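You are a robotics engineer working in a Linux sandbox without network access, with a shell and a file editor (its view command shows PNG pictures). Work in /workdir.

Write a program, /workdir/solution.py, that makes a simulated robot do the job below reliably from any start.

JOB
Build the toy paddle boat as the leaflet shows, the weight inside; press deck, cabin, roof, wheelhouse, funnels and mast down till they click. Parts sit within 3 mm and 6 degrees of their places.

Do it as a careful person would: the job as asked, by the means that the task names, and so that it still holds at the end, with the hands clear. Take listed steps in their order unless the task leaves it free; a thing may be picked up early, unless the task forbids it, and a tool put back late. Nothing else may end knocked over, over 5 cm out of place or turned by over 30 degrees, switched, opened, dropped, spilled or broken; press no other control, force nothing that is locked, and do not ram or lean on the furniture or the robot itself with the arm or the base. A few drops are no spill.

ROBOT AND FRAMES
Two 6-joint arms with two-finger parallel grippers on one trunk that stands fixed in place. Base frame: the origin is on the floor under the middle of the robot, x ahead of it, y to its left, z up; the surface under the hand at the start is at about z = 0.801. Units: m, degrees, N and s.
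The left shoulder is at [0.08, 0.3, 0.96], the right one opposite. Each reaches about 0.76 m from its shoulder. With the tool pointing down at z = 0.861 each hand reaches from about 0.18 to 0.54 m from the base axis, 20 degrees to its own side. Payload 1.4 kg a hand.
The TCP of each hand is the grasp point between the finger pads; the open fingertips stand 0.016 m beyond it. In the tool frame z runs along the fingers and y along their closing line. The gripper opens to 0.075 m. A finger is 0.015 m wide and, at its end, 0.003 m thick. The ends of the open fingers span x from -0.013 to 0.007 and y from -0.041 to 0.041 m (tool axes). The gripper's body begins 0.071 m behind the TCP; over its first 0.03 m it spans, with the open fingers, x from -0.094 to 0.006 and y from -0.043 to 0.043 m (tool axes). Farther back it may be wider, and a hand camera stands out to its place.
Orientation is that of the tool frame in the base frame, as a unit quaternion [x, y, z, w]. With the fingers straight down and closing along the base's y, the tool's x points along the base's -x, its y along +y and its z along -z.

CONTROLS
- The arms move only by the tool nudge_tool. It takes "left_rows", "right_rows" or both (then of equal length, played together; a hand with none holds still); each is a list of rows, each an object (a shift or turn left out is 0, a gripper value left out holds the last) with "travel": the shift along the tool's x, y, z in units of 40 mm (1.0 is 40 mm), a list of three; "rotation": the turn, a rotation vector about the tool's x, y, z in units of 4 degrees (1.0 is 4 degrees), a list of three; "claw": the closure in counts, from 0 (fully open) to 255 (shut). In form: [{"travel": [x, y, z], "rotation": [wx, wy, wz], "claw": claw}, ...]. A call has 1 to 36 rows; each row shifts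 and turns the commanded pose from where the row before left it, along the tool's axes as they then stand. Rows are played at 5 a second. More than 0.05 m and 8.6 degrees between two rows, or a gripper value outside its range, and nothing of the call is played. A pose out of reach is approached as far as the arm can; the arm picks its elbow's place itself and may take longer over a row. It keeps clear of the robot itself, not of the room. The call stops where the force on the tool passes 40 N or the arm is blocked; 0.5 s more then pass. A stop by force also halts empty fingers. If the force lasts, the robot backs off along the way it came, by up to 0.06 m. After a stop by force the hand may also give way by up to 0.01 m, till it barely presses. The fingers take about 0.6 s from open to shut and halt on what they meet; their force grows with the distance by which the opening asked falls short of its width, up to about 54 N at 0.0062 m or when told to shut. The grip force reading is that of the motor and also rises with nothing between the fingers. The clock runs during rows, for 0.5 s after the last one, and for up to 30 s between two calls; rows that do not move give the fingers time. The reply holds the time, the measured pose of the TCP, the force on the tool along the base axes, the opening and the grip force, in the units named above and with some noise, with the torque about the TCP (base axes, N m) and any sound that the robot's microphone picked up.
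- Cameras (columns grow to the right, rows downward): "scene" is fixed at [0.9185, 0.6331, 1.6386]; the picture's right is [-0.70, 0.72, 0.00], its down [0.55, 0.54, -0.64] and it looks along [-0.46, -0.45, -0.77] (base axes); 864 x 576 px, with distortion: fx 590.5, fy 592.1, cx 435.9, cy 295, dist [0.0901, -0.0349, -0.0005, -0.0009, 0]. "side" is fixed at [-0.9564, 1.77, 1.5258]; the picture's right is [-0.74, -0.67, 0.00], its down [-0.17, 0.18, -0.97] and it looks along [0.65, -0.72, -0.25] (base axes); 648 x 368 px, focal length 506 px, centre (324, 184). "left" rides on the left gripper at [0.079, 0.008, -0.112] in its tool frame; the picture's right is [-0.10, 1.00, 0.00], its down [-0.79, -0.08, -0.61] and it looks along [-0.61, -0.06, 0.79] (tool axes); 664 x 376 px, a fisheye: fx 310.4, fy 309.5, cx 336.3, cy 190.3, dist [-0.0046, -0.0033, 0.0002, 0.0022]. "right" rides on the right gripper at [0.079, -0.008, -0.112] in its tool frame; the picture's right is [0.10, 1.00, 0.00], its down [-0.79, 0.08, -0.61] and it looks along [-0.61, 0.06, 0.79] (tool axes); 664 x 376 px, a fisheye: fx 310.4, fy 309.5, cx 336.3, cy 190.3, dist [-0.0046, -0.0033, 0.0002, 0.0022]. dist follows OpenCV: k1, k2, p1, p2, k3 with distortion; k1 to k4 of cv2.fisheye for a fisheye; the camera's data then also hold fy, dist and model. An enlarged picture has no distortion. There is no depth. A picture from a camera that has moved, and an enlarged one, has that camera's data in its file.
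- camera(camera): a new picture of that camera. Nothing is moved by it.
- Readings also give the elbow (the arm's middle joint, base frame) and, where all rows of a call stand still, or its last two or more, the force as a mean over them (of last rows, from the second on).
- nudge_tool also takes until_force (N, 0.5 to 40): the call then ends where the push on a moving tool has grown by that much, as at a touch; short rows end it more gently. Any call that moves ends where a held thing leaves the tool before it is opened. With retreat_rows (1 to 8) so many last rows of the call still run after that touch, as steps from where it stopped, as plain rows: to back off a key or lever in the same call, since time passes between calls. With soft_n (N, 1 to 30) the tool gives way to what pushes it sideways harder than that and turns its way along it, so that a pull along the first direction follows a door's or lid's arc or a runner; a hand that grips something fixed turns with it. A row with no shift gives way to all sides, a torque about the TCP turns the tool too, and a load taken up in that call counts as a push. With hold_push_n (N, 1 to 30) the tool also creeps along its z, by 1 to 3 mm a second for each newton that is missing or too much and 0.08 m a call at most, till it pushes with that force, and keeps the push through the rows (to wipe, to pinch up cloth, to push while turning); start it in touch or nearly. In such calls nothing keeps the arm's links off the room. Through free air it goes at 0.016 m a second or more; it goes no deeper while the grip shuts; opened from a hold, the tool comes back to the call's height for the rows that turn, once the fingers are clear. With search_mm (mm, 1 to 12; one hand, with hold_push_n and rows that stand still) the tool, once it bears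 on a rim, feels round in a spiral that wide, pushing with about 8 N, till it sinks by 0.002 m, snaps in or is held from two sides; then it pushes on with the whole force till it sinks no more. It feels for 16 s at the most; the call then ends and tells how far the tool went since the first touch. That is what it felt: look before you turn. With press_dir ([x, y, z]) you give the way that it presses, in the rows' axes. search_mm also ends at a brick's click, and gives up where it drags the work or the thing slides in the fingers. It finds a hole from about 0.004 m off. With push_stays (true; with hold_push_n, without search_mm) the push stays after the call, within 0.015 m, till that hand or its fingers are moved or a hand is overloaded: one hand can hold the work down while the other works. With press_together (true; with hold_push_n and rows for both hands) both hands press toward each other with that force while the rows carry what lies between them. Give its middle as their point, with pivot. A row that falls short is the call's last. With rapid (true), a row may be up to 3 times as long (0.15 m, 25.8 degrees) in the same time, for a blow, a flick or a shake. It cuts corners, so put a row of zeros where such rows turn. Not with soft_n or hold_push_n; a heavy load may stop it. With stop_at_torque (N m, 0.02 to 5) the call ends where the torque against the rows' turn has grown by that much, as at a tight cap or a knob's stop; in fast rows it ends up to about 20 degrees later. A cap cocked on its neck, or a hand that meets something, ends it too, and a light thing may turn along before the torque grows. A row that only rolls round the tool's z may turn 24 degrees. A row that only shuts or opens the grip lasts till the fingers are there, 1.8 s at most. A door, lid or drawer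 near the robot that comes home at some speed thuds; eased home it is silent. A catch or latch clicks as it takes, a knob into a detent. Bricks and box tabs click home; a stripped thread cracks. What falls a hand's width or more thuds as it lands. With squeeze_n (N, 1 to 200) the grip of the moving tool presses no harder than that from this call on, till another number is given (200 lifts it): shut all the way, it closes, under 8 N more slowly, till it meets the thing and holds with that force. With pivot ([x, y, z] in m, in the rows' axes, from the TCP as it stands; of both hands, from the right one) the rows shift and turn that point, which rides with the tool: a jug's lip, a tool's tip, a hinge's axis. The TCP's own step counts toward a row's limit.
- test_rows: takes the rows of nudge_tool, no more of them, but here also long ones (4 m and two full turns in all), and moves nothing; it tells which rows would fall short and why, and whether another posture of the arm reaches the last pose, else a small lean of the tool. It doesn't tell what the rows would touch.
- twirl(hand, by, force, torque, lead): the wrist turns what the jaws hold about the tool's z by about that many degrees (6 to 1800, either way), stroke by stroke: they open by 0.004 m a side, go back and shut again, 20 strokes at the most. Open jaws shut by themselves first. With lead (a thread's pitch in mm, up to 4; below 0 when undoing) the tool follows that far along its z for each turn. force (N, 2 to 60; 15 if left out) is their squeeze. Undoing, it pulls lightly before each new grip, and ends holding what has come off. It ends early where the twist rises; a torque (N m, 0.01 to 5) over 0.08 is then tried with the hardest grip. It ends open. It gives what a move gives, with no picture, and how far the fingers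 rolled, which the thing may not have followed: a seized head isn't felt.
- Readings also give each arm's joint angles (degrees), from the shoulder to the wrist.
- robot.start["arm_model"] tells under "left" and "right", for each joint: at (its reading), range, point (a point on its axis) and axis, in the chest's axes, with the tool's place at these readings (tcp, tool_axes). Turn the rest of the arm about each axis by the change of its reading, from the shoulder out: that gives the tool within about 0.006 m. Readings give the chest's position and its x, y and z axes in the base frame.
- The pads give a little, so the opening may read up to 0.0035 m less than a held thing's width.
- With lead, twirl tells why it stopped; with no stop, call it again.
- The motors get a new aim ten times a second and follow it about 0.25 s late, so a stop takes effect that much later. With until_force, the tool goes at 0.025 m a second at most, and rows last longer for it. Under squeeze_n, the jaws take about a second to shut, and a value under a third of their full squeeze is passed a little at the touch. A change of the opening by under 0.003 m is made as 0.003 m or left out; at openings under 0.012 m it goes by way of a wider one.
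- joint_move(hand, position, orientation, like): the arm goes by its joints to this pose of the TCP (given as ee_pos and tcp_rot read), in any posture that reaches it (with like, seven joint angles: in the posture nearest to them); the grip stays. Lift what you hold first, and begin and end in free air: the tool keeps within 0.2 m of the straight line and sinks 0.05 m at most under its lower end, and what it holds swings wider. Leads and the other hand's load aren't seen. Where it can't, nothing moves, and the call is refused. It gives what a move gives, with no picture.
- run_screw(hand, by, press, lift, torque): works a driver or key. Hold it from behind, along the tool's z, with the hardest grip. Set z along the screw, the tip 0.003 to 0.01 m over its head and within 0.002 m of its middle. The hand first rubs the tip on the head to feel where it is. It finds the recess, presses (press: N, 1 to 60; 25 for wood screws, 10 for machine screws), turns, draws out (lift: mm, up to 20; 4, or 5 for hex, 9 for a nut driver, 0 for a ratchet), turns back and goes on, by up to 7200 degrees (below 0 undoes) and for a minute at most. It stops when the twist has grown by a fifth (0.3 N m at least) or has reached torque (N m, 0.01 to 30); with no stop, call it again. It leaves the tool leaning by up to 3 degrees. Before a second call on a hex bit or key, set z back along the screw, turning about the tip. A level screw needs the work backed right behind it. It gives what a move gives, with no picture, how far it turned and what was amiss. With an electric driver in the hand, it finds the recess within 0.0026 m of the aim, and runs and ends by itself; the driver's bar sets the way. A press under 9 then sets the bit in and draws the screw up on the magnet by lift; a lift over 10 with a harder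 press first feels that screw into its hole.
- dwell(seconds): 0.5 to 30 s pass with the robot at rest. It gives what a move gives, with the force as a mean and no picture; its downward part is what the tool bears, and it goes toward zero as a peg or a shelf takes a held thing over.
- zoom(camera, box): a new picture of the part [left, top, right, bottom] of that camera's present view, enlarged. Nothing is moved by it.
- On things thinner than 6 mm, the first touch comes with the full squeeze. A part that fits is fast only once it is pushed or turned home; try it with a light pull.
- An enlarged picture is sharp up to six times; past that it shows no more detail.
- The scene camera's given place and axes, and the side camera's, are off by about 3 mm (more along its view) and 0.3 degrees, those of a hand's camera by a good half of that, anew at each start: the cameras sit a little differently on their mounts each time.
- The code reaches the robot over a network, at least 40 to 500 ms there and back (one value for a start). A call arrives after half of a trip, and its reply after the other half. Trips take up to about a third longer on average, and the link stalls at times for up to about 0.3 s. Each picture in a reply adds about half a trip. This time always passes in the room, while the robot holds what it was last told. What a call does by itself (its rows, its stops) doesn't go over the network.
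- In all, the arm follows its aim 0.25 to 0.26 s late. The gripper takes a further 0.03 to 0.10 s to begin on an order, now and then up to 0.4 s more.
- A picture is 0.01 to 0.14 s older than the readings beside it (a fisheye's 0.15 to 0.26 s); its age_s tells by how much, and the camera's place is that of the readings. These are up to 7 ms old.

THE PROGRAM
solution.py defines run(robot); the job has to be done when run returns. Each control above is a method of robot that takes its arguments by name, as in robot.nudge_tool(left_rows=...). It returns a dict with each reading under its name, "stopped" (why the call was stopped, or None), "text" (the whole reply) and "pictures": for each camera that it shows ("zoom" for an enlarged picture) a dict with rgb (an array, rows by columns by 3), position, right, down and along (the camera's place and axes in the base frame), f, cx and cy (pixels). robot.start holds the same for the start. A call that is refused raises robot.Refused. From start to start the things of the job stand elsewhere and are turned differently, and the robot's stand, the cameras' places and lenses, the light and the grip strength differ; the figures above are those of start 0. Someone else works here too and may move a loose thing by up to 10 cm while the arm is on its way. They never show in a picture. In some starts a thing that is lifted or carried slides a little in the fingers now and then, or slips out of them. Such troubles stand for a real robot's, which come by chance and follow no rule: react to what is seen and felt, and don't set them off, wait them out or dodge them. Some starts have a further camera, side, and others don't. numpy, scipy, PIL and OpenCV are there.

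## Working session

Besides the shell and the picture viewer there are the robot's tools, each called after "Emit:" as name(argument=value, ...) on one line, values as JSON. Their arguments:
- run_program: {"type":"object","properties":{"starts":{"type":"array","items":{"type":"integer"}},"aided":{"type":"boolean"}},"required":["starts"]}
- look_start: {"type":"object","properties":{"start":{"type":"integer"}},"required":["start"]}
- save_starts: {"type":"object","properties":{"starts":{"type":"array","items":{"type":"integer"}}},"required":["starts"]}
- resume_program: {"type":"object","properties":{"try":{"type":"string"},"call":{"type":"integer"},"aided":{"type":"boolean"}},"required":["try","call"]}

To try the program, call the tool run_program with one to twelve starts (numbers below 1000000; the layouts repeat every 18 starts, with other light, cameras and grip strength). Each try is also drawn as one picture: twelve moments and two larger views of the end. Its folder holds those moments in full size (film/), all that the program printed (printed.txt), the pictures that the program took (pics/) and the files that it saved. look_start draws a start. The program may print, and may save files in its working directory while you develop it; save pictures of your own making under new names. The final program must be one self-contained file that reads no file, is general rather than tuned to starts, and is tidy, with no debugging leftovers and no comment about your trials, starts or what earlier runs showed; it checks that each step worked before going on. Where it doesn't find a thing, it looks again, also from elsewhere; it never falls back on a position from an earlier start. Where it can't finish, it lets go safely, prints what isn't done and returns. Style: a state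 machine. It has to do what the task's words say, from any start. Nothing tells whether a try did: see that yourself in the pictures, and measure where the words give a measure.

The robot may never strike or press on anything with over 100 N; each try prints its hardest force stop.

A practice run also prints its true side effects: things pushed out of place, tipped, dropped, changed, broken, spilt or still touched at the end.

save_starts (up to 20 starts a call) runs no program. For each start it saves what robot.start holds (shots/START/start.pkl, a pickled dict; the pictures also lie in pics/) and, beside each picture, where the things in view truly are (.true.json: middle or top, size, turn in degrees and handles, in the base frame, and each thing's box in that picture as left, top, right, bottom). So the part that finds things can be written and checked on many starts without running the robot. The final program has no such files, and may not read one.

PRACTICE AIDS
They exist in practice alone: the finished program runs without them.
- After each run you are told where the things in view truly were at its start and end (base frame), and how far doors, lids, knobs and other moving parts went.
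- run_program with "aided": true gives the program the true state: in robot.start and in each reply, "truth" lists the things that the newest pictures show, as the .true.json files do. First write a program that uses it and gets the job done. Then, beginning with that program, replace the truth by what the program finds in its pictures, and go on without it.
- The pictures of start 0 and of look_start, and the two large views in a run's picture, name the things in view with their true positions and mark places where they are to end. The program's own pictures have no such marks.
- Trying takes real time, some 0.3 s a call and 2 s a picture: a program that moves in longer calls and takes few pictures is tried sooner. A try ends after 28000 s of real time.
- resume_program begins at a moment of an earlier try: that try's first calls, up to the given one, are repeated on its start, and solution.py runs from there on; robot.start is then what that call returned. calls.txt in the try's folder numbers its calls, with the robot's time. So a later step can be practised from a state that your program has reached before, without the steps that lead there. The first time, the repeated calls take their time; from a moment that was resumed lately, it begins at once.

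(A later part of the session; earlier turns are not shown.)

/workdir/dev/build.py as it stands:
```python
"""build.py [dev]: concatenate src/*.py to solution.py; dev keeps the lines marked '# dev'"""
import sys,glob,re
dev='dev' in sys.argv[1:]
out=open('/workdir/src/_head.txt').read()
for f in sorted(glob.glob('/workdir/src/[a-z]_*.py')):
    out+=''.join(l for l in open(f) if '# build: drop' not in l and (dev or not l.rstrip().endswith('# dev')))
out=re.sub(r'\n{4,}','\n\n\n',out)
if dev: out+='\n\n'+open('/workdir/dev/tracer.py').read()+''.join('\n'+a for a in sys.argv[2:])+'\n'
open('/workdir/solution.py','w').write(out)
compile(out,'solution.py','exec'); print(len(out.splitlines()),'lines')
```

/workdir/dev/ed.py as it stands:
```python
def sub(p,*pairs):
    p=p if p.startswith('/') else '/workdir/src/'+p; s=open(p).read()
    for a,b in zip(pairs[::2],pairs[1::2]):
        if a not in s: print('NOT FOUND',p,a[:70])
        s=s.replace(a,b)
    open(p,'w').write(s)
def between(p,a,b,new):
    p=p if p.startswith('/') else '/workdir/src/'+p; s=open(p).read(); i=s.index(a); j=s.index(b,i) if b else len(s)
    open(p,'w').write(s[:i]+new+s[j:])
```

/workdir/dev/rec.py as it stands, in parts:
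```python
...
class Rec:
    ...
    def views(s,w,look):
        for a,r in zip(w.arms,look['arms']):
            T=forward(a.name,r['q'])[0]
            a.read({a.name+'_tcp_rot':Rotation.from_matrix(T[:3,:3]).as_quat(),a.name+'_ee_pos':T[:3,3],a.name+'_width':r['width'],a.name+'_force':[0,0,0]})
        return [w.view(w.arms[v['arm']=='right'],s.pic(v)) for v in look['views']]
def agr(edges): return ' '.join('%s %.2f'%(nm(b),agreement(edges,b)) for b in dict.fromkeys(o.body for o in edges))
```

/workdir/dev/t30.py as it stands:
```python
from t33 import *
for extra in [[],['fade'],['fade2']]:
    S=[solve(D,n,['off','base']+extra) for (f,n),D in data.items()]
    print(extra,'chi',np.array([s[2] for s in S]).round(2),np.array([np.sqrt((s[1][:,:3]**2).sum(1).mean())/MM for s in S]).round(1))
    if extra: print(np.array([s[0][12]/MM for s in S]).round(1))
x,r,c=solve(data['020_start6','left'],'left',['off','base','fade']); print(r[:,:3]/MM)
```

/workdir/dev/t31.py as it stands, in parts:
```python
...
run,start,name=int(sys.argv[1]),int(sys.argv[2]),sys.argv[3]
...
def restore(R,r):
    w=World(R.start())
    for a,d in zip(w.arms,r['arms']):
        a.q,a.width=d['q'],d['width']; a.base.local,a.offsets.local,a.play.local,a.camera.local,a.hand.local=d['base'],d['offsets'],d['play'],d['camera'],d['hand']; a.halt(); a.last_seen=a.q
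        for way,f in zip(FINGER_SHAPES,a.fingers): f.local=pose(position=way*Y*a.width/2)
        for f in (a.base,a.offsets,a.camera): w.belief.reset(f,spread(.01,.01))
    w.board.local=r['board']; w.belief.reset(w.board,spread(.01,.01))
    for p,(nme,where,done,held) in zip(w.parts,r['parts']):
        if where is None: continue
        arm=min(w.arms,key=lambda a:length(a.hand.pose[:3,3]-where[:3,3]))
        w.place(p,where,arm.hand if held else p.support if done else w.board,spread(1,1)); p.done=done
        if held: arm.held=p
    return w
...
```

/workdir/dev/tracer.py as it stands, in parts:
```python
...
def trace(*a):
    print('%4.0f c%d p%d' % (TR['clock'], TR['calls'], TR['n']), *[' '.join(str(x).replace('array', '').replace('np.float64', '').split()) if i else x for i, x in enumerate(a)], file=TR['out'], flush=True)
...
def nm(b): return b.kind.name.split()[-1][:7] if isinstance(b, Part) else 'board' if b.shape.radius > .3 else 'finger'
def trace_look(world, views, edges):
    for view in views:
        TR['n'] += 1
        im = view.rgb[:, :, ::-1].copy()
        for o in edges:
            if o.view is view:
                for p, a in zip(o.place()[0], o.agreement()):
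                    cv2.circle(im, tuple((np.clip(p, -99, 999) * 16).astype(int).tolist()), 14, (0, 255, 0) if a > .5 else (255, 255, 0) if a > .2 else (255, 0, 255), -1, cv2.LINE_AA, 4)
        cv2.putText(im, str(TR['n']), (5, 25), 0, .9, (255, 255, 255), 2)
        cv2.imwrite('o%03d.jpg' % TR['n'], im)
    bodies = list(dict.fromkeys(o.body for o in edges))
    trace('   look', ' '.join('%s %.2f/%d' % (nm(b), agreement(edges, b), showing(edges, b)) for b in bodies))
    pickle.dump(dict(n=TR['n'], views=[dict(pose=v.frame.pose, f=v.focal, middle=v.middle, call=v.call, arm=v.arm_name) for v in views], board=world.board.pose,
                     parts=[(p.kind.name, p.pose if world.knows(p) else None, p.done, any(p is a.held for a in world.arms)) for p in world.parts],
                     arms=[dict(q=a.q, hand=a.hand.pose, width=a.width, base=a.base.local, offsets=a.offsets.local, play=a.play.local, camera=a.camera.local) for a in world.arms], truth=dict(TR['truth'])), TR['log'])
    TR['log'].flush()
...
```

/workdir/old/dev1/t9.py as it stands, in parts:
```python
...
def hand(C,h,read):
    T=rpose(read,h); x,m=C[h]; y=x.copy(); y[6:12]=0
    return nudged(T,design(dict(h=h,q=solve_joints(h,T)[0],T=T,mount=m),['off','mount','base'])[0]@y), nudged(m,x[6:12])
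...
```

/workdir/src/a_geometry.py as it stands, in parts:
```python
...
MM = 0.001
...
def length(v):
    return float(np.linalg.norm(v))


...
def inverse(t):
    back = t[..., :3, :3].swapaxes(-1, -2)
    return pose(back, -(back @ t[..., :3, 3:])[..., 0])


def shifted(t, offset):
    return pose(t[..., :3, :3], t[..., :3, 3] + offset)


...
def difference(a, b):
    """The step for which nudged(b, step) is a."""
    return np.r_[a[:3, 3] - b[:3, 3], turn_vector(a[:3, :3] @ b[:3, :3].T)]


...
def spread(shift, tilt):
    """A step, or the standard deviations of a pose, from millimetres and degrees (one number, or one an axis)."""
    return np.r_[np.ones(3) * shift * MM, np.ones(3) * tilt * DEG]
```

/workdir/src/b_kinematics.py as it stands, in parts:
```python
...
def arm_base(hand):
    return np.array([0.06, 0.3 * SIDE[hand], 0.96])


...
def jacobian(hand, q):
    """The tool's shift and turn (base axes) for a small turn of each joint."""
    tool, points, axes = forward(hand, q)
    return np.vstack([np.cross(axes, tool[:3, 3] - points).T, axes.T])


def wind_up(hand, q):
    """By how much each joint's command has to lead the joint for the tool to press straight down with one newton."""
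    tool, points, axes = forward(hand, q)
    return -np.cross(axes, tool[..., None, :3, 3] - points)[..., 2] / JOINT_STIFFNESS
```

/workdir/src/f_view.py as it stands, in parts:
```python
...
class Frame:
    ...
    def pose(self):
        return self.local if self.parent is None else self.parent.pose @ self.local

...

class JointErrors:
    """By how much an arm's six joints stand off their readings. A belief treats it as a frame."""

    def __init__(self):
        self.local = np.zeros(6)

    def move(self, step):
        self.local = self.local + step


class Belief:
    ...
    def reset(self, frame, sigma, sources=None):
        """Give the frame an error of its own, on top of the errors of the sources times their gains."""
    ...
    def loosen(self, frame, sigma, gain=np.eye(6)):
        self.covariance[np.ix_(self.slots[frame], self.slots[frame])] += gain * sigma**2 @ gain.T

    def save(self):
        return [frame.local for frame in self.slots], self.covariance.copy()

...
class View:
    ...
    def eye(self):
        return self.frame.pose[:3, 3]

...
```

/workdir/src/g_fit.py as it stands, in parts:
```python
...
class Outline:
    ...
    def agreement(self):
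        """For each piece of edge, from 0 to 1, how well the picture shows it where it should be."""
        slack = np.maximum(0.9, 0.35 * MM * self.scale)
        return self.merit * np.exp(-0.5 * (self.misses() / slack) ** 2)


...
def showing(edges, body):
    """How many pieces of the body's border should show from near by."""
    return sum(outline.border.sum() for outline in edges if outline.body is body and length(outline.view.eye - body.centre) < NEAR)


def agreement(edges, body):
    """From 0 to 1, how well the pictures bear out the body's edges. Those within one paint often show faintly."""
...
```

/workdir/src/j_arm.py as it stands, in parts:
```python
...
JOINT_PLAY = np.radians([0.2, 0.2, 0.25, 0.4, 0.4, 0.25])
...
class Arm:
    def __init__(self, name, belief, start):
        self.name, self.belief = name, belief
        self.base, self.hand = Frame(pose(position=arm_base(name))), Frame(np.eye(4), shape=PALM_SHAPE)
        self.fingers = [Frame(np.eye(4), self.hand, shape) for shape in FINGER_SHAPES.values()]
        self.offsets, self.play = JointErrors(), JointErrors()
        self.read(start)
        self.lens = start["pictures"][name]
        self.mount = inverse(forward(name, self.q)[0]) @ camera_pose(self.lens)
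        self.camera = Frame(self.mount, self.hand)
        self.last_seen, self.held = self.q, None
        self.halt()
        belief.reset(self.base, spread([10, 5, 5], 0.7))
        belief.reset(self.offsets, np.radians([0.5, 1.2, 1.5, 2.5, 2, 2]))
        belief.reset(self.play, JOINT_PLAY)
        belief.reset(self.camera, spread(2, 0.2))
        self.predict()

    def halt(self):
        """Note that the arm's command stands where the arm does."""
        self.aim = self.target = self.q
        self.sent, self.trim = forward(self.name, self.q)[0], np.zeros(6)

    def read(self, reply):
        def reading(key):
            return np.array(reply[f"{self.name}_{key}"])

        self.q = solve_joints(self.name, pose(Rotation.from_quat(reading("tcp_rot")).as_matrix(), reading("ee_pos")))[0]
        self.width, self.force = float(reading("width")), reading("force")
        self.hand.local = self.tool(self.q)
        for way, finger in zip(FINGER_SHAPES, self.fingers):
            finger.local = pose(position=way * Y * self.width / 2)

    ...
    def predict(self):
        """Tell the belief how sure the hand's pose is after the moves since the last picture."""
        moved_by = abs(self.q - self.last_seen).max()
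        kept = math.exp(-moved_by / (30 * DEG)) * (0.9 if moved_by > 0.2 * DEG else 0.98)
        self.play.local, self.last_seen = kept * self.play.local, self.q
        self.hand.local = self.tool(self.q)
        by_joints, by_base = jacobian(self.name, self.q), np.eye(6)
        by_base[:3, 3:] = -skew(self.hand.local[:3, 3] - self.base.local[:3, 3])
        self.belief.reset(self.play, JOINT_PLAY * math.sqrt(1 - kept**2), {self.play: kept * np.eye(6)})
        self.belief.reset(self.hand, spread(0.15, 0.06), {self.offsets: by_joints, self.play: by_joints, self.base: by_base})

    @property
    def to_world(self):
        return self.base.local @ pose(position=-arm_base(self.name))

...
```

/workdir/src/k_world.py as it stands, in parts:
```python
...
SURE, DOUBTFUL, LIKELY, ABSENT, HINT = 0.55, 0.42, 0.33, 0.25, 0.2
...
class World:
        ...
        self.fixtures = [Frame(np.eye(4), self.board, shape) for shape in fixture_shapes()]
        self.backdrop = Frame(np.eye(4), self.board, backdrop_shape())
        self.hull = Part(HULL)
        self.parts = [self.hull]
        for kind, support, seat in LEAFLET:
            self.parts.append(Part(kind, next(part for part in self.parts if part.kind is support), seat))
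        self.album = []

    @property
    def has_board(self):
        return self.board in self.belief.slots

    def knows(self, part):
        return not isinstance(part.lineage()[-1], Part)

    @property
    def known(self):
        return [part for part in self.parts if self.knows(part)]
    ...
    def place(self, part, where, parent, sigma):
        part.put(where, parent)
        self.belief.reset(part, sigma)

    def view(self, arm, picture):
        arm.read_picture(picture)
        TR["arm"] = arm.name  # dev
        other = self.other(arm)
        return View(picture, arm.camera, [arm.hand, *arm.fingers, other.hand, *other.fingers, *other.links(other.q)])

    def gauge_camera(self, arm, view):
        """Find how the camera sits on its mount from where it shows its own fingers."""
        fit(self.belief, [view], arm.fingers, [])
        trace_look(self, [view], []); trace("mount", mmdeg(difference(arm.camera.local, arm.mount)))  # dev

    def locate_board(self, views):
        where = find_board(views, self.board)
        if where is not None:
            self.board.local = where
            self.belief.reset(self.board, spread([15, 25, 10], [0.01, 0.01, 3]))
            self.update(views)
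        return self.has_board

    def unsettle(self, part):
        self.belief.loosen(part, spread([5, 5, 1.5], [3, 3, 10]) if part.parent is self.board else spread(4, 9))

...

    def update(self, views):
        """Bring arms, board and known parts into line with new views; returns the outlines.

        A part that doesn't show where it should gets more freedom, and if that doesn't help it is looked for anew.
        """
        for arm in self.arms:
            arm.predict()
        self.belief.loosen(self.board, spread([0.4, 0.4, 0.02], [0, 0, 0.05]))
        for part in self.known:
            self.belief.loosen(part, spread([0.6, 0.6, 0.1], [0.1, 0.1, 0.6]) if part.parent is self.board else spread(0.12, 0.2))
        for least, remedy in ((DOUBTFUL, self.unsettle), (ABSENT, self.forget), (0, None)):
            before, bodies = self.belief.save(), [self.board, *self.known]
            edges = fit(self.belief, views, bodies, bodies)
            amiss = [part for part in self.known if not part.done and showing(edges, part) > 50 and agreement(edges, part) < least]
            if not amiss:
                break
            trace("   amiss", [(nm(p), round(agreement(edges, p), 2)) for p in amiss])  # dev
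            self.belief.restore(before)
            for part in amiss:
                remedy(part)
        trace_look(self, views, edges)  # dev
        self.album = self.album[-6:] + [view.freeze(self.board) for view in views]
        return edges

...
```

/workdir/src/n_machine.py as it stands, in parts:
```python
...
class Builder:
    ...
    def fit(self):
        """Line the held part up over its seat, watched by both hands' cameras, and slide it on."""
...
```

```bash
cd /workdir/dev; cat > /tmp/e.py <<'E'
import sys; sys.path.insert(0,'/workdir/dev')
from ed import *
sub('b_kinematics.py','''def wind_up(hand, q):''','''def stretch(hand, q):
    """How hard the arm finds it to reach farther ahead: about 0 in the middle of its range, and 1 at the end."""
    return 1 - 6.8 / length(np.linalg.pinv(jacobian(hand, q))[:, 0])


def wind_up(hand, q):''')
sub('f_view.py','''class JointErrors:
    """By how much an arm's six joints stand off their readings. A belief treats it as a frame."""''','''class Errors:
    """Six numbers by which an arm stands off its readings. A belief treats them as a frame."""''')
sub('j_arm.py',"self.offsets, self.play = JointErrors(), JointErrors()","self.offsets, self.play, self.stretch_error = Errors(), Errors(), Errors()",
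"        belief.reset(self.play, JOINT_PLAY)\n","        belief.reset(self.play, JOINT_PLAY)\n        belief.reset(self.stretch_error, spread([8, 1.5, 1.5], 0.01))\n",
"spread([10, 5, 5], 0.7)","spread([12, 5, 5], [0.5, 0.7, 0.5])","[0.5, 1.2, 1.5, 2.5, 2, 2]","[0.5, 1, 1.2, 3, 2, 2.5]",
"""        self.belief.reset(self.hand, spread(0.15, 0.06), {self.offsets: by_joints, self.play: by_joints, self.base: by_base})
""","""        self.belief.reset(self.hand, spread(0.15, 0.06), {self.offsets: by_joints, self.play: by_joints, self.base: by_base,
                                                          self.stretch_error: self.stretch * np.eye(6)})
""",
"""        return self.base.local @ pose(position=-arm_base(self.name))""","""        return shifted(self.base.local, self.stretch * self.stretch_error.local[:3]) @ pose(position=-arm_base(self.name))""",
"""        self.width, self.force = float(reading("width")), reading("force")
""","""        self.stretch, self.width = stretch(self.name, self.q), float(reading("width"))
        self.force = reading("force")  # dev
""")
between('k_world.py','''        A part that doesn't show where it should gets more freedom''','''        trace_look(self, views, edges)''','''        Where nothing shows as it should, the arm gets more freedom. A part that doesn't show as it should gets
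        more freedom, and if that doesn't help it is looked for anew.
        """
        for arm in self.arms:
            arm.predict()
        self.belief.loosen(self.board, spread([0.4, 0.4, 0.02], [0, 0, 0.05]))
        for part in self.known:
            self.belief.loosen(part, spread([0.6, 0.6, 0.1], [0.1, 0.1, 0.6]) if part.parent is self.board else spread(0.12, 0.2))
        before, edges = self.belief.save(), self.fit(views)
        for find, least, remedy in ((self.arms_amiss, DOUBTFUL, Arm.unsettle), (self.parts_amiss, DOUBTFUL, self.unsettle),
                                    (self.parts_amiss, ABSENT, self.forget)):
            if amiss := find(edges, least):
                trace("   amiss", [p.name if p in self.arms else (nm(p), round(agreement(edges, p), 2)) for p in amiss])  # dev
                self.belief.restore(before)
                for each in amiss:
                    remedy(each)
                before, edges = self.belief.save(), self.fit(views)
''')
sub('k_world.py','''    def update(self, views):''','''    def fit(self, views):
        bodies = [self.board, *self.known]
        return fit(self.belief, views, bodies, bodies)

    def arms_amiss(self, edges, least):
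        scores = {arm: [agreement([outline], outline.body) for outline in edges
                        if outline.view.frame is arm.camera and outline.body is not arm.held and outline.border.sum() > 15]
                  for arm in self.arms}
        return [arm for arm in self.arms if len(scores[arm]) > 1 and np.median(scores[arm]) < least]

    def parts_amiss(self, edges, least):
        return [part for part in self.known if not part.done and showing(edges, part) > 50 and agreement(edges, part) < least]

    def update(self, views):''')
sub('j_arm.py','''    @property
    def to_world''','''    def unsettle(self):
        self.belief.loosen(self.base, spread([8, 5, 3], 0.3))
        self.belief.loosen(self.stretch_error, spread([10, 0, 0], 0))
        self.belief.loosen(self.play, 2 * JOINT_PLAY)
        self.predict()

    @property
    def to_world''')
sub('/workdir/dev/tracer.py',"play=a.play.local,","play=a.play.local, stretch_error=a.stretch_error.local,")
for f in ('rw.py','t31.py'): sub('/workdir/dev/'+f,"a.halt()","a.stretch=stretch(a.name,a.q); a.stretch_error.local=d.get('stretch_error',np.zeros(6)); a.halt()")
E
python /tmp/e.py; grep -n "\.force" ../src/*.py | grep -v "# dev"
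cat > t35.py <<'E'
# replay a whole run's pictures through the present estimator; parts appear/move as recorded
from rec import *
import k_world
k_world.trace=lambda *a: print('     ',*a); k_world.nm=nm
R=Rec(int(sys.argv[1]),int(sys.argv[2])); w=World(R.start()); L=R.looks
for l,a in zip(L,w.arms): w.gauge_camera(a,R.views(w,l)[0])
w.locate_board(R.views(w,L[2]))
for prev,l in zip(L[2:],L[3:]):
    if l['n']>int(sys.argv[3]): break
    V=R.views(w,l)
    for p,(name,where,done,held),(_,was,_,_) in zip(w.parts,l['parts'],prev['parts']):
        if where is None: continue
        k=int(np.argmin([length(a['hand'][:3,3]-where[:3,3]) for a in l['arms']])); arm=w.arms[k]
        if held and arm.held is not p: arm.held=p; w.place(p,arm.hand.pose@inverse(l['arms'][k]['hand'])@where,arm.hand,spread(1.5,2))
        elif not held and any(a.held is p for a in w.arms):
            for a in w.arms: a.held=None
            w.place(p,w.hull.pose@inverse(l['parts'][0][1])@where,p.support if where[2,3]>l['board'][2,3]+.02 else w.board,spread(2,3))
        elif not w.knows(p): w.place(p,w.board.pose@inverse(l['board'])@where,w.board,spread(2,2))
        p.done=done
    pre=[a.hand.pose for a in w.arms]; E=w.update(V)
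    print(l['n'],' '.join('%s %s'%(a.name[0],(difference(a.hand.pose,h)[:3]/MM).round(1)) for a,h in zip(w.arms,pre) if any(v.arm_name==a.name for v in V)),np.array([a.stretch_error.local[0]/MM for a in w.arms]).round(),agr(E)[:90])
E
timeout 500 python t35.py 20 6 26
```

```text
      mount None
      mount None
5 l [8.5 5.7 0.1] [0. 1.] board 0.84 hull 0.98 deck 0.89 wheel 0.81
6 l [-10.3  -5.4   4.3] [-16.   1.] board 0.82 hull 0.89 deck 0.75 wheel 0.88 roof 0.71
7 r [ 1.   1.9 -3.6] [-16.   1.] board 0.74 hull 1.05 cabin 0.58 roof 0.99
8 r [0.6 0.5 1.4] [-16.   1.] board 0.72 hull 0.73 cabin 0.50 roof 0.59
9 r [ 0.   0.7 -3.3] [-16.   6.] board 0.75
         amiss [('ring', np.float64(0.32))]
10 l [ 1.8  1.2 -2. ] [-16.   7.] board 0.78 hull 0.95 ring 0.81 wheel 0.43
11 l [ 1.5  1.3 -0.1] [-18.   6.] board 0.82 hull 0.86 weight 0.81 deck 0.95 ring 0.85 wheel 0.81
12 l [ 0.2 -0.1  0.2] [-18.   6.] board 0.60 weight 0.77
14 l [-12.2  -2.3  -1.9] r [ 4.3 -1.6 -0.2] [-26.   4.] board 0.78 hull 0.84 weight 0.70 ring 0.65 roof 0.86 wheelho 0.67 funnel 0.68 deck 0.94
16 l [ 0.6  0.2 -0.7] r [-0. -0. -0.] [-26.   4.] board 0.70 hull 1.01 weight 0.78 roof 0.48 wheelho 0.47 deck 0.87
17 r [ 3.   0.3 -0.7] [-27.   1.] board 0.79 hull 0.79 weight 0.71 ring 0.70 wheelho 0.70 funnel 0.53 flag 0.63
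18 l [ 6.8  3.2 -1.7] [-29.   2.] board 0.80 hull 0.90 weight 0.70 deck 0.75 ring 0.75 wheel 0.61 wheelho 0.71 funnel 0.63 f
20 l [-8.7 -5.1  0.5] r [ 1.1 -0.8 -0.9] [-31.   1.] board 0.79 hull 0.86 weight 0.76 ring 0.75 roof 0.95 wheelho 0.74 funnel 0.70 wheel 0.64 f
22 l [ 1.2  0.6 -0.2] r [-0.   0.1  0. ] [-31.   1.] board 0.59 hull 1.02 weight 0.79 roof 0.63 wheelho 0.63 funnel 0.61
24 l [0.9 1.1 0.3] r [-0.1 -0.1 -0.1] [-31.   1.] board 0.48 hull 0.98 weight 0.77 wheelho 0.63 funnel 0.62
26 l [-0.8 -0.6 -0.3] r [ 0.1 -0.  -0. ] [-31.   1.] board 0.54 hull 1.00 weight 0.78 roof 0.01 wheelho 0.61 funnel 0.57
```

```bash
cd /workdir/dev; cat > /tmp/e.py <<'E'
import sys; sys.path.insert(0,'/workdir/dev')
from ed import *
sub('j_arm.py',"        self.belief.reset(self.play, JOINT_PLAY * math.sqrt(1 - kept**2), {self.play: kept * np.eye(6)})",
"""        play = JOINT_PLAY * max(1, length(self.stretch_error.local) / 0.012)
        self.belief.reset(self.play, play * math.sqrt(1 - kept**2), {self.play: kept * np.eye(6)})""")
E
python /tmp/e.py; sed 's/^w.locate_board/[w.belief.reset(a.stretch_error,spread(.01,.01)) for a in w.arms]; w.locate_board/' t35.py > t30.py; timeout 500 python t30.py 20 6 22 | tail -9; cd ..; for s in 0 2 8 9 10; do echo == $s; dev/lg 20 $s CHOOSE " move | look | aim | travel |opening|CHOOSE| CHECK |FETCH|FIT|in hand|above|down|pushed|PRESS|grasp miss|SET_DOWN|mount|CHECKED|heard: snap.\]|INSPECT" | cut -c1-120; done
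```

```text
12 l [ 0.2 -0.   0.5] [-0.  0.] board 0.60 weight 0.77
         amiss ['left']
14 l [-25.6  -4.2  -2.6] r [ 1.3 -1.4 -0.1] [-8.  0.] board 0.71 hull 0.85 weight 0.69 ring 0.65 roof 0.91 wheelho 0.67 funnel 0.69 deck 0.92
         amiss ['left']
16 l [ 2.   0.7 -0.6] r [-0.1  0.   0. ] [-7.  0.] board 0.70 hull 1.02 weight 0.78 roof 0.28 wheelho 0.47 deck 0.87
17 r [ 1.9  0.3 -0.4] [-17.   0.] board 0.79 hull 0.80 weight 0.71 ring 0.71 wheelho 0.70 funnel 0.53 flag 0.62
18 l [14.   3.7 -0.9] [-30.   0.] board 0.80 hull 0.88 weight 0.69 deck 0.77 ring 0.76 wheel 0.56 wheelho 0.69 funnel 0.64 f
20 l [-10.6  -5.3   1.2] r [ 0.3 -0.8 -0.1] [-32.   0.] board 0.79 hull 0.87 weight 0.77 ring 0.74 roof 0.98 wheelho 0.74 funnel 0.70 wheel 0.63 f
22 l [ 0.5  1.1 -0.4] r [ 0.  -0.  -0.1] [-32.   0.] board 0.63 hull 1.02 weight 0.78 roof 0.39 wheelho 0.63 funnel 0.58
== 0
 48 c20 p10 PLAN hull left cost 11.5 width 31 to board [14.8 15 ] [47.4 47.4]
 57 c23 p10 amiss [('ring', (0.31))]
 87 c40 p14 PLAN weight left cost 5.1 width 40 to hull [14.4 15 ] [56 56.]
 131 c68 p24 PLAN deck left cost 5.8 width 59 to hull [14 15.4] [75 75.]
 182 c104 p34 PLAN hull left cost 17.9 width 59 to board [15.1 15 ] [75 75.]
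 215 c122 p38 PLAN ring left cost 6.5 width 29 to hull [30.3 29.8] [45 40.]
 262 c150 p48 PLAN wheel left cost 6.2 width 46 to hull [ 0.8 45.3] [62 62.]
 300 c174 p56 stir [ 0.6 -1.1 7.2] [ 2.3 -0.4 0 ]
 303 c175 p56 stir [ 1.7 -0.6 4.4] [ 0.2 -0.4 -1.3]
 311 c181 p58 PLAN cabin right cost 8.3 width 48 to deck [45.2 45.3] [64 64.]
 344 c196 p60 amiss [('cabin', (0.41))]
 356 c205 p66 stir [0.4 1 4.1] [0.4 0.2 0.6]
 371 c217 p66 amiss [('hull', (0.41))]
 371 c217 p68 PLAN roof right cost 12.7 width 18 to board [45.1 45 ] [33.8 33.8]
 406 c230 p70 amiss [('roof', (0.39))]
 415 c236 p72 PLAN roof left cost 5.8 width 18 to cabin [15 14.9] [33.8 33.8]
 476 c274 p82 PLAN wheelho left cost 4.7 width 33 to roof [15.4 15 ] [49 49.]
 532 c312 p92 PLAN funnel right cost 10.9 width 19 to board [43.2 45 ] [34.6 34.6]
 543 c317 p94 spot funnel None
 571 c330 p96 PLAN funnel left cost 5.3 width 19 to roof [30.2 30.2] [34.6 29.6]
 621 c355 p104 stir [0.8 0.7 6.3] [ 2.1 -0.7 3.5]
 624 c356 p104 stir [-0.6 0 3.3] [ 2.3 -0.5 0.4]
 637 c367 p106 PLAN funnel right cost 12.4 width 19 to roof [13.4 90 ] [29.6 25.6]
 700 c405 p116 PLAN mast right cost 5.2 width 12 to hull [30 30.1] [28.2 28.2]
 753 c430 p124 stir [-0.3 1.1 5.4] [0.4 0.5 4 ]
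 756 c431 p124 stir [-0.1 0.2 5 ] [-0.6 -1 0.4]
 773 c445 p126 PLAN flag left cost 4.7 width 14 to mast [15.2 15.1] [29.8 29.8]
 817 c467 p134 AGAIN [-1.7 -2 -0.1 0.1 0.4 -0.1]
 851 c487 p142 FINISH flag
 859 c488 p142 cpu 38
== 2
 45 c18 p9 SEARCH weight
 53 c20 p10 spot cabin ('0.24', ([-154.3, 180.5, 28 ]), ([ 1., 0., -0.]))
 53 c20 p10 spot cabin ('0.22', ([-154.1, 180.4, 28 ]), ([ 1., -0., -0.]))
 59 c22 p11 spot cabin ('0.09', ([151.5, 101.6, 36 ]), ([ 1., -0., 0.]))
 69 c25 p12 spot cabin ('0.11', ([121.7, 122 , 36 ]), ([ 1., -0., 0.]))
 69 c25 p12 spot cabin ('0.07', ([148.3, 100.7, 36 ]), ([ 1., -0., 0.]))
 75 c27 p13 spot cabin ('0.08', ([120.2, 120.9, 36 ]), ([ 1., 0., -0.]))
 75 c27 p13 spot cabin ('0.09', ([121.4, 121.7, 36 ]), ([ 1., -0., -0.]))
 82 c29 p13 amiss [('funnel', (0.1))]
 82 c29 p14 spot cabin ('0.07', ([149.8, -59.3, 36 ]), ([ 1., -0., -0.]))
 82 c29 p14 spot cabin ('0.07', ([148.4, -66 , 24 ]), ([-0., 1., 0.]))
 87 c31 p15 spot cabin ('0.11', ([ 100.6, -404.2, 0 ]), ([-0., -0., 1.]))
 87 c31 p15 spot cabin ('0.11', ([ 103.7, -401.1, 0 ]), ([ 0., -0., 1.]))
 87 c31 p15 spot cabin ('0.11', ([ 102 , -403.1, -0 ]), ([ 0., -0., 1.]))
 87 c31 p15 spot cabin ('0.11', ([ 103.5, -401.1, -0 ]), ([0., 0., 1.]))
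 87 c31 p15 PLAN weight left cost 5.6 width 20 to hull [30.3 30 ] [36 36.]
 138 c59 p25 PLAN deck right cost 7.6 width 36 to hull [30 30.] [51.8 51.8]
 206 c95 p35 PLAN ring right cost 5.2 width 29 to hull [0.8 0.8] [45 40.]
 252 c123 p45 PLAN wheel right cost 4.7 width 46 to hull [3.7 0.8] [62 62.]
 308 c152 p55 SEARCH cabin
 313 c154 p56 spot cabin ('0.41', ([ 85.1, -403.9, -0.2]), ([0.1, 0.1, 1 ]))
 313 c154 p56 spot cabin ('0.44', ([ 85.5, -407.4, -0.9]), ([0.1, 0.1, 1 ]))
 318 c156 p57 spot cabin ('0.42', ([ 81.6, -408.9, 35.9]), ([-0., 0., -1.]))
 318 c156 p57 SEARCH cabin
 324 c158 p58 spot cabin ('0.63', ([ 81.8, -409.7, 0.2]), ([-0., 0., 1.]))
 324 c158 p58 PLAN cabin right cost 4.3 width 48 to deck [14.9 15.2] [64 64.]
 377 c192 p68 PLAN roof right cost 4.5 width 56 to cabin [15.1 15.1] [72 72.]
 435 c229 p78 PLAN wheelho right cost 4.3 width 33 to roof [14.9 14.9] [49 49.]
 491 c262 p88 PLAN funnel right cost 11.1 width 19 to roof [13.2 75.3] [29.6 34.6]
 550 c299 p98 PLAN funnel right cost 10.0 width 19 to board [27.6 60 ] [34.6 34.6]
 598 c317 p102 PLAN funnel right cost 4.4 width 19 to roof [14.9 15.1] [34.6 34.6]
 656 c353 p112 PLAN mast right cost 4.3 width 12 to hull [0.8 0.8] [28.2 28.2]
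 727 c390 p122 PLAN flag left cost 8.0 width 14 to mast [45.4 45.1] [29.8 29.8]
 784 c415 p130 stir [ 0.3 -0.9 5.7] [0.4 0.9 2.2]
 816 c428 p134 FINISH flag
 822 c429 p134 cpu 47
== 8
 51 c22 p11 PLAN hull right cost 11.4 width 31 to board [30.1 30 ] [47.4 47.4]
 86 c41 p15 PLAN weight right cost 6.6 width 20 to hull [45 45.1] [36 31.]
 126 c69 p25 PLAN deck left cost 11.7 width 59 to board [30 30.] [75 75.]
 156 c86 p29 PLAN deck right cost 6.3 width 59 to hull [29.7 30.2] [75 75.]
 204 c111 p37 stir [ 0.4 -0.4 3.5] [ 0 1.1 -0.9]
 221 c126 p39 PLAN ring left cost 8.2 width 29 to hull [44.9 44.9] [45 36.]
 230 c132 p41 spot ring ('0.45', ([-43.8, 340.7, 0.2]), ([-0., 0., 1.]))
 251 c141 p41 amiss [('ring', (0.3))]
 255 c145 p43 amiss [('ring', (0.37))]
 258 c149 p45 amiss [('ring', (0.34))]
 261 c150 p47 stir [ 1.2 -1.9 5 ] [ 2.3 -1.7 1.4]
 264 c151 p47 stir [ 0.7 -1.2 4.3] [ 0.1 -1.2 1.3]
 266 c152 p47 stir [-0.1 -0.1 4 ] [1.2 0.4 1.4]
 269 c153 p47 AGAIN [ 0.7 -0.9 -2.9 -0.8 -0.7 0.2]
 274 c158 p47 amiss [('ring', (0.35))]
 278 c162 p49 amiss [('ring', (0.34))]
 280 c163 p51 stir [ 1 -0.6 3.9] [ 0.8 -1.7 2.6]
 283 c164 p51 stir [ 0.9 -0.5 3.9] [ 1.2 -1.1 0.6]
 286 c165 p51 stir [ 0.8 -0.6 4.9] [ 0.9 -1 1.2]
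 289 c166 p51 AGAIN [ 0.9 -0.6 -0.9 -0.8 -0.7 0.3]
 294 c171 p51 amiss [('ring', (0.36))]
 297 c175 p53 amiss [('ring', (0.36))]
 305 c182 p55 amiss [('ring', (0.37))]
 305 c182 p57 PLAN wheel right cost 4.8 width 46 to hull [14.9 0.8] [62 62.]
 351 c211 p67 PLAN cabin right cost 6.6 width 5 to deck [15.1 15.1] [21.2 21.2]
 382 c227 p69 amiss [('hull', (0.41))]
 405 c249 p77 PLAN roof right cost 6.3 width 18 to cabin [30.1 29.7] [33.8 33.8]
 427 c263 p79 amiss [('roof', (0.39))]
 432 c267 p81 amiss [('roof', (0.4))]
 451 c286 p87 PLAN wheelho right cost 5.2 width 33 to roof [30 29.3] [49 49.]
 458 c289 p88 spot wheelho ('0.45', ([ -27.4, -427.6, 0 ]), ([0., 0., 1.]))
 500 c324 p97 PLAN funnel right cost 8.9 width 19 to roof [27.9 59.4] [34.6 34.6]
 540 c347 p105 stir [0.6 0.2 5.6] [-0.1 -0.6 1.4]
 543 c348 p105 stir [ 1 -0.3 5.5] [-1.2 0.5 2.6]
 557 c361 p107 PLAN funnel right cost 8.4 width 19 to roof [28.1 59.6] [34.6 29.6]
 604 c393 p117 PLAN mast right cost 6.0 width 12 to hull [29.9 30 ] [28.2 28.2]
 651 c428 p127 PLAN flag left cost 9.7 width 14 to board [0.9 0.8] [29.8 29.8]
 689 c447 p131 PLAN flag right cost 5.1 width 14 to mast [29.6 30 ] [29.8 29.8]
 750 c480 p143 FINISH flag
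 754 c481 p143 cpu 44
== 9
 58 c24 p11 PLAN weight right cost 4.6 width 20 to hull [0.9 0.8] [36 36.]
 104 c49 p19 stir [ 0.2 -0.4 4.2] [ 0 1 -0.8]
 111 c55 p21 PLAN weight right cost 6.6 width 20 to hull [2.6 0.9] [27 36.]
 128 c69 p23 amiss [('weight', (0.4))]
 142 c83 p31 PLAN deck left cost 10.9 width 59 to board [30.1 30 ] [75 75.]
 175 c101 p34 amiss [('hull', (0.27))]
 175 c101 p35 PLAN deck right cost 5.8 width 36 to hull [28.4 32.6] [51.8 51.8]
 187 c105 p35 amiss [('hull', (0.32))]
 234 c137 p44 PLAN ring left cost 6.7 width 29 to hull [40.3 45.1] [45 36.]
 242 c140 p44 amiss [('ring', (0.14))]
 242 c140 p45 spot ring ('0.72', ([-103.8, 347.2, 0.2]), ([-0., 0., 1.]))
 252 c147 p46 SETBACK something keeps the hand from the life ring
 252 c147 p46 RECOVER ring
 255 c149 p46 PLAN ring right cost 7.0 width 29 to hull [45 44.9] [45 45.]
 299 c179 p56 PLAN wheel left cost 6.7 width 46 to hull [20.1 60.2] [62 62.]
 345 c208 p66 PLAN cabin right cost 4.6 width 48 to deck [14 14.8] [64 64.]
 351 c211 p66 amiss [('hull', (0.4))]
 392 c244 p76 PLAN roof right cost 5.8 width 18 to cabin [14.6 14.8] [33.8 33.8]
 438 c281 p86 PLAN wheelho right cost 4.5 width 33 to roof [1.1 0.9] [49 49.]
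 483 c317 p96 PLAN funnel right cost 11.3 width 19 to roof [12.6 89.8] [29.6 34.6]
 532 c342 p104 stir [0.5 0.8 5.7] [-0.8 -1.3 2.4]
 543 c352 p104 TEXT ['heard: snap, pop'] None
 548 c357 p106 PLAN funnel right cost 10.0 width 19 to roof [57.6 30 ] [34.6 34.6]
 561 c362 p108 spot funnel None
 598 c381 p114 stir [ 0.6 -1 5.2] [ 0.1 -0.4 3 ]
 612 c393 p116 PLAN mast right cost 4.5 width 12 to hull [0.8 0.9] [28.2 28.2]
 664 c429 p126 PLAN flag right cost 5.6 width 14 to mast [15.1 14.8] [24.8 29.8]
 709 c453 p134 stir [0.4 0.1 6.2] [ 0.6 -0.4 3.4]
 728 c464 p138 FINISH flag
 733 c465 p138 cpu 37
== 10
 47 c20 p10 PLAN weight left cost 4.9 width 40 to hull [14.9 15.4] [56 56.]
 85 c43 p18 stir [ 0.2 -0.3 4.7] [ 0.4 0.1 -1.1]
 92 c49 p20 PLAN deck left cost 5.3 width 36 to hull [15 14.5] [51.8 51.8]
 126 c72 p28 stir [ 0.3 -0.5 4.3] [ 0.4 -0.8 -0.1]
 141 c85 p30 PLAN ring right cost 5.2 width 29 to hull [0.9 1.3] [45 40.]
 190 c114 p40 PLAN wheel left cost 4.7 width 46 to hull [0.9 1.1] [62 62.]
 236 c143 p50 PLAN cabin right cost 4.4 width 48 to deck [1 1.] [64 64.]
 286 c179 p60 PLAN roof right cost 4.6 width 56 to cabin [0.9 0.9] [72 72.]
 344 c216 p70 PLAN wheelho right cost 4.5 width 33 to roof [15.5 15 ] [49 49.]
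 391 c251 p80 PLAN funnel right cost 8.9 width 19 to roof [29.1 60.1] [35 35.]
 428 c274 p88 stir [-0.2 0.6 5.5] [-0.4 -1.9 3.2]
 430 c275 p88 stir [-0.1 0.9 5.3] [ 0.7 -1.7 2.2]
 443 c286 p90 PLAN funnel right cost 9.7 width 19 to roof [43 45.1] [34.6 34.6]
 448 c288 p90 amiss [('funnel', (0.3))]
 448 c288 p91 spot funnel ('0.21', ([71.5, 77.3, 8.8]), ([ 1 , -0.3, 0 ]))
 453 c291 p91 amiss [('funnel', (0.33))]
 453 c291 p92 spot funnel None
 472 c297 p92 NO VIEWPOINT left 0
 493 c316 p96 PLAN mast right cost 4.5 width 12 to hull [0.9 0.8] [28.2 23.2]
 555 c356 p105 PLAN flag left cost 16.4 width 14 to mast [19.6 89.8] [20.8 20.8]
 605 c382 p113 stir [ 1 -0.9 5.8] [-1.7 0.7 1.6]
 633 c393 p117 FINISH flag
 638 c394 p117 cpu 33
```

```bash
cd /workdir; python dev/build.py dev
```

```text
2404 lines
```

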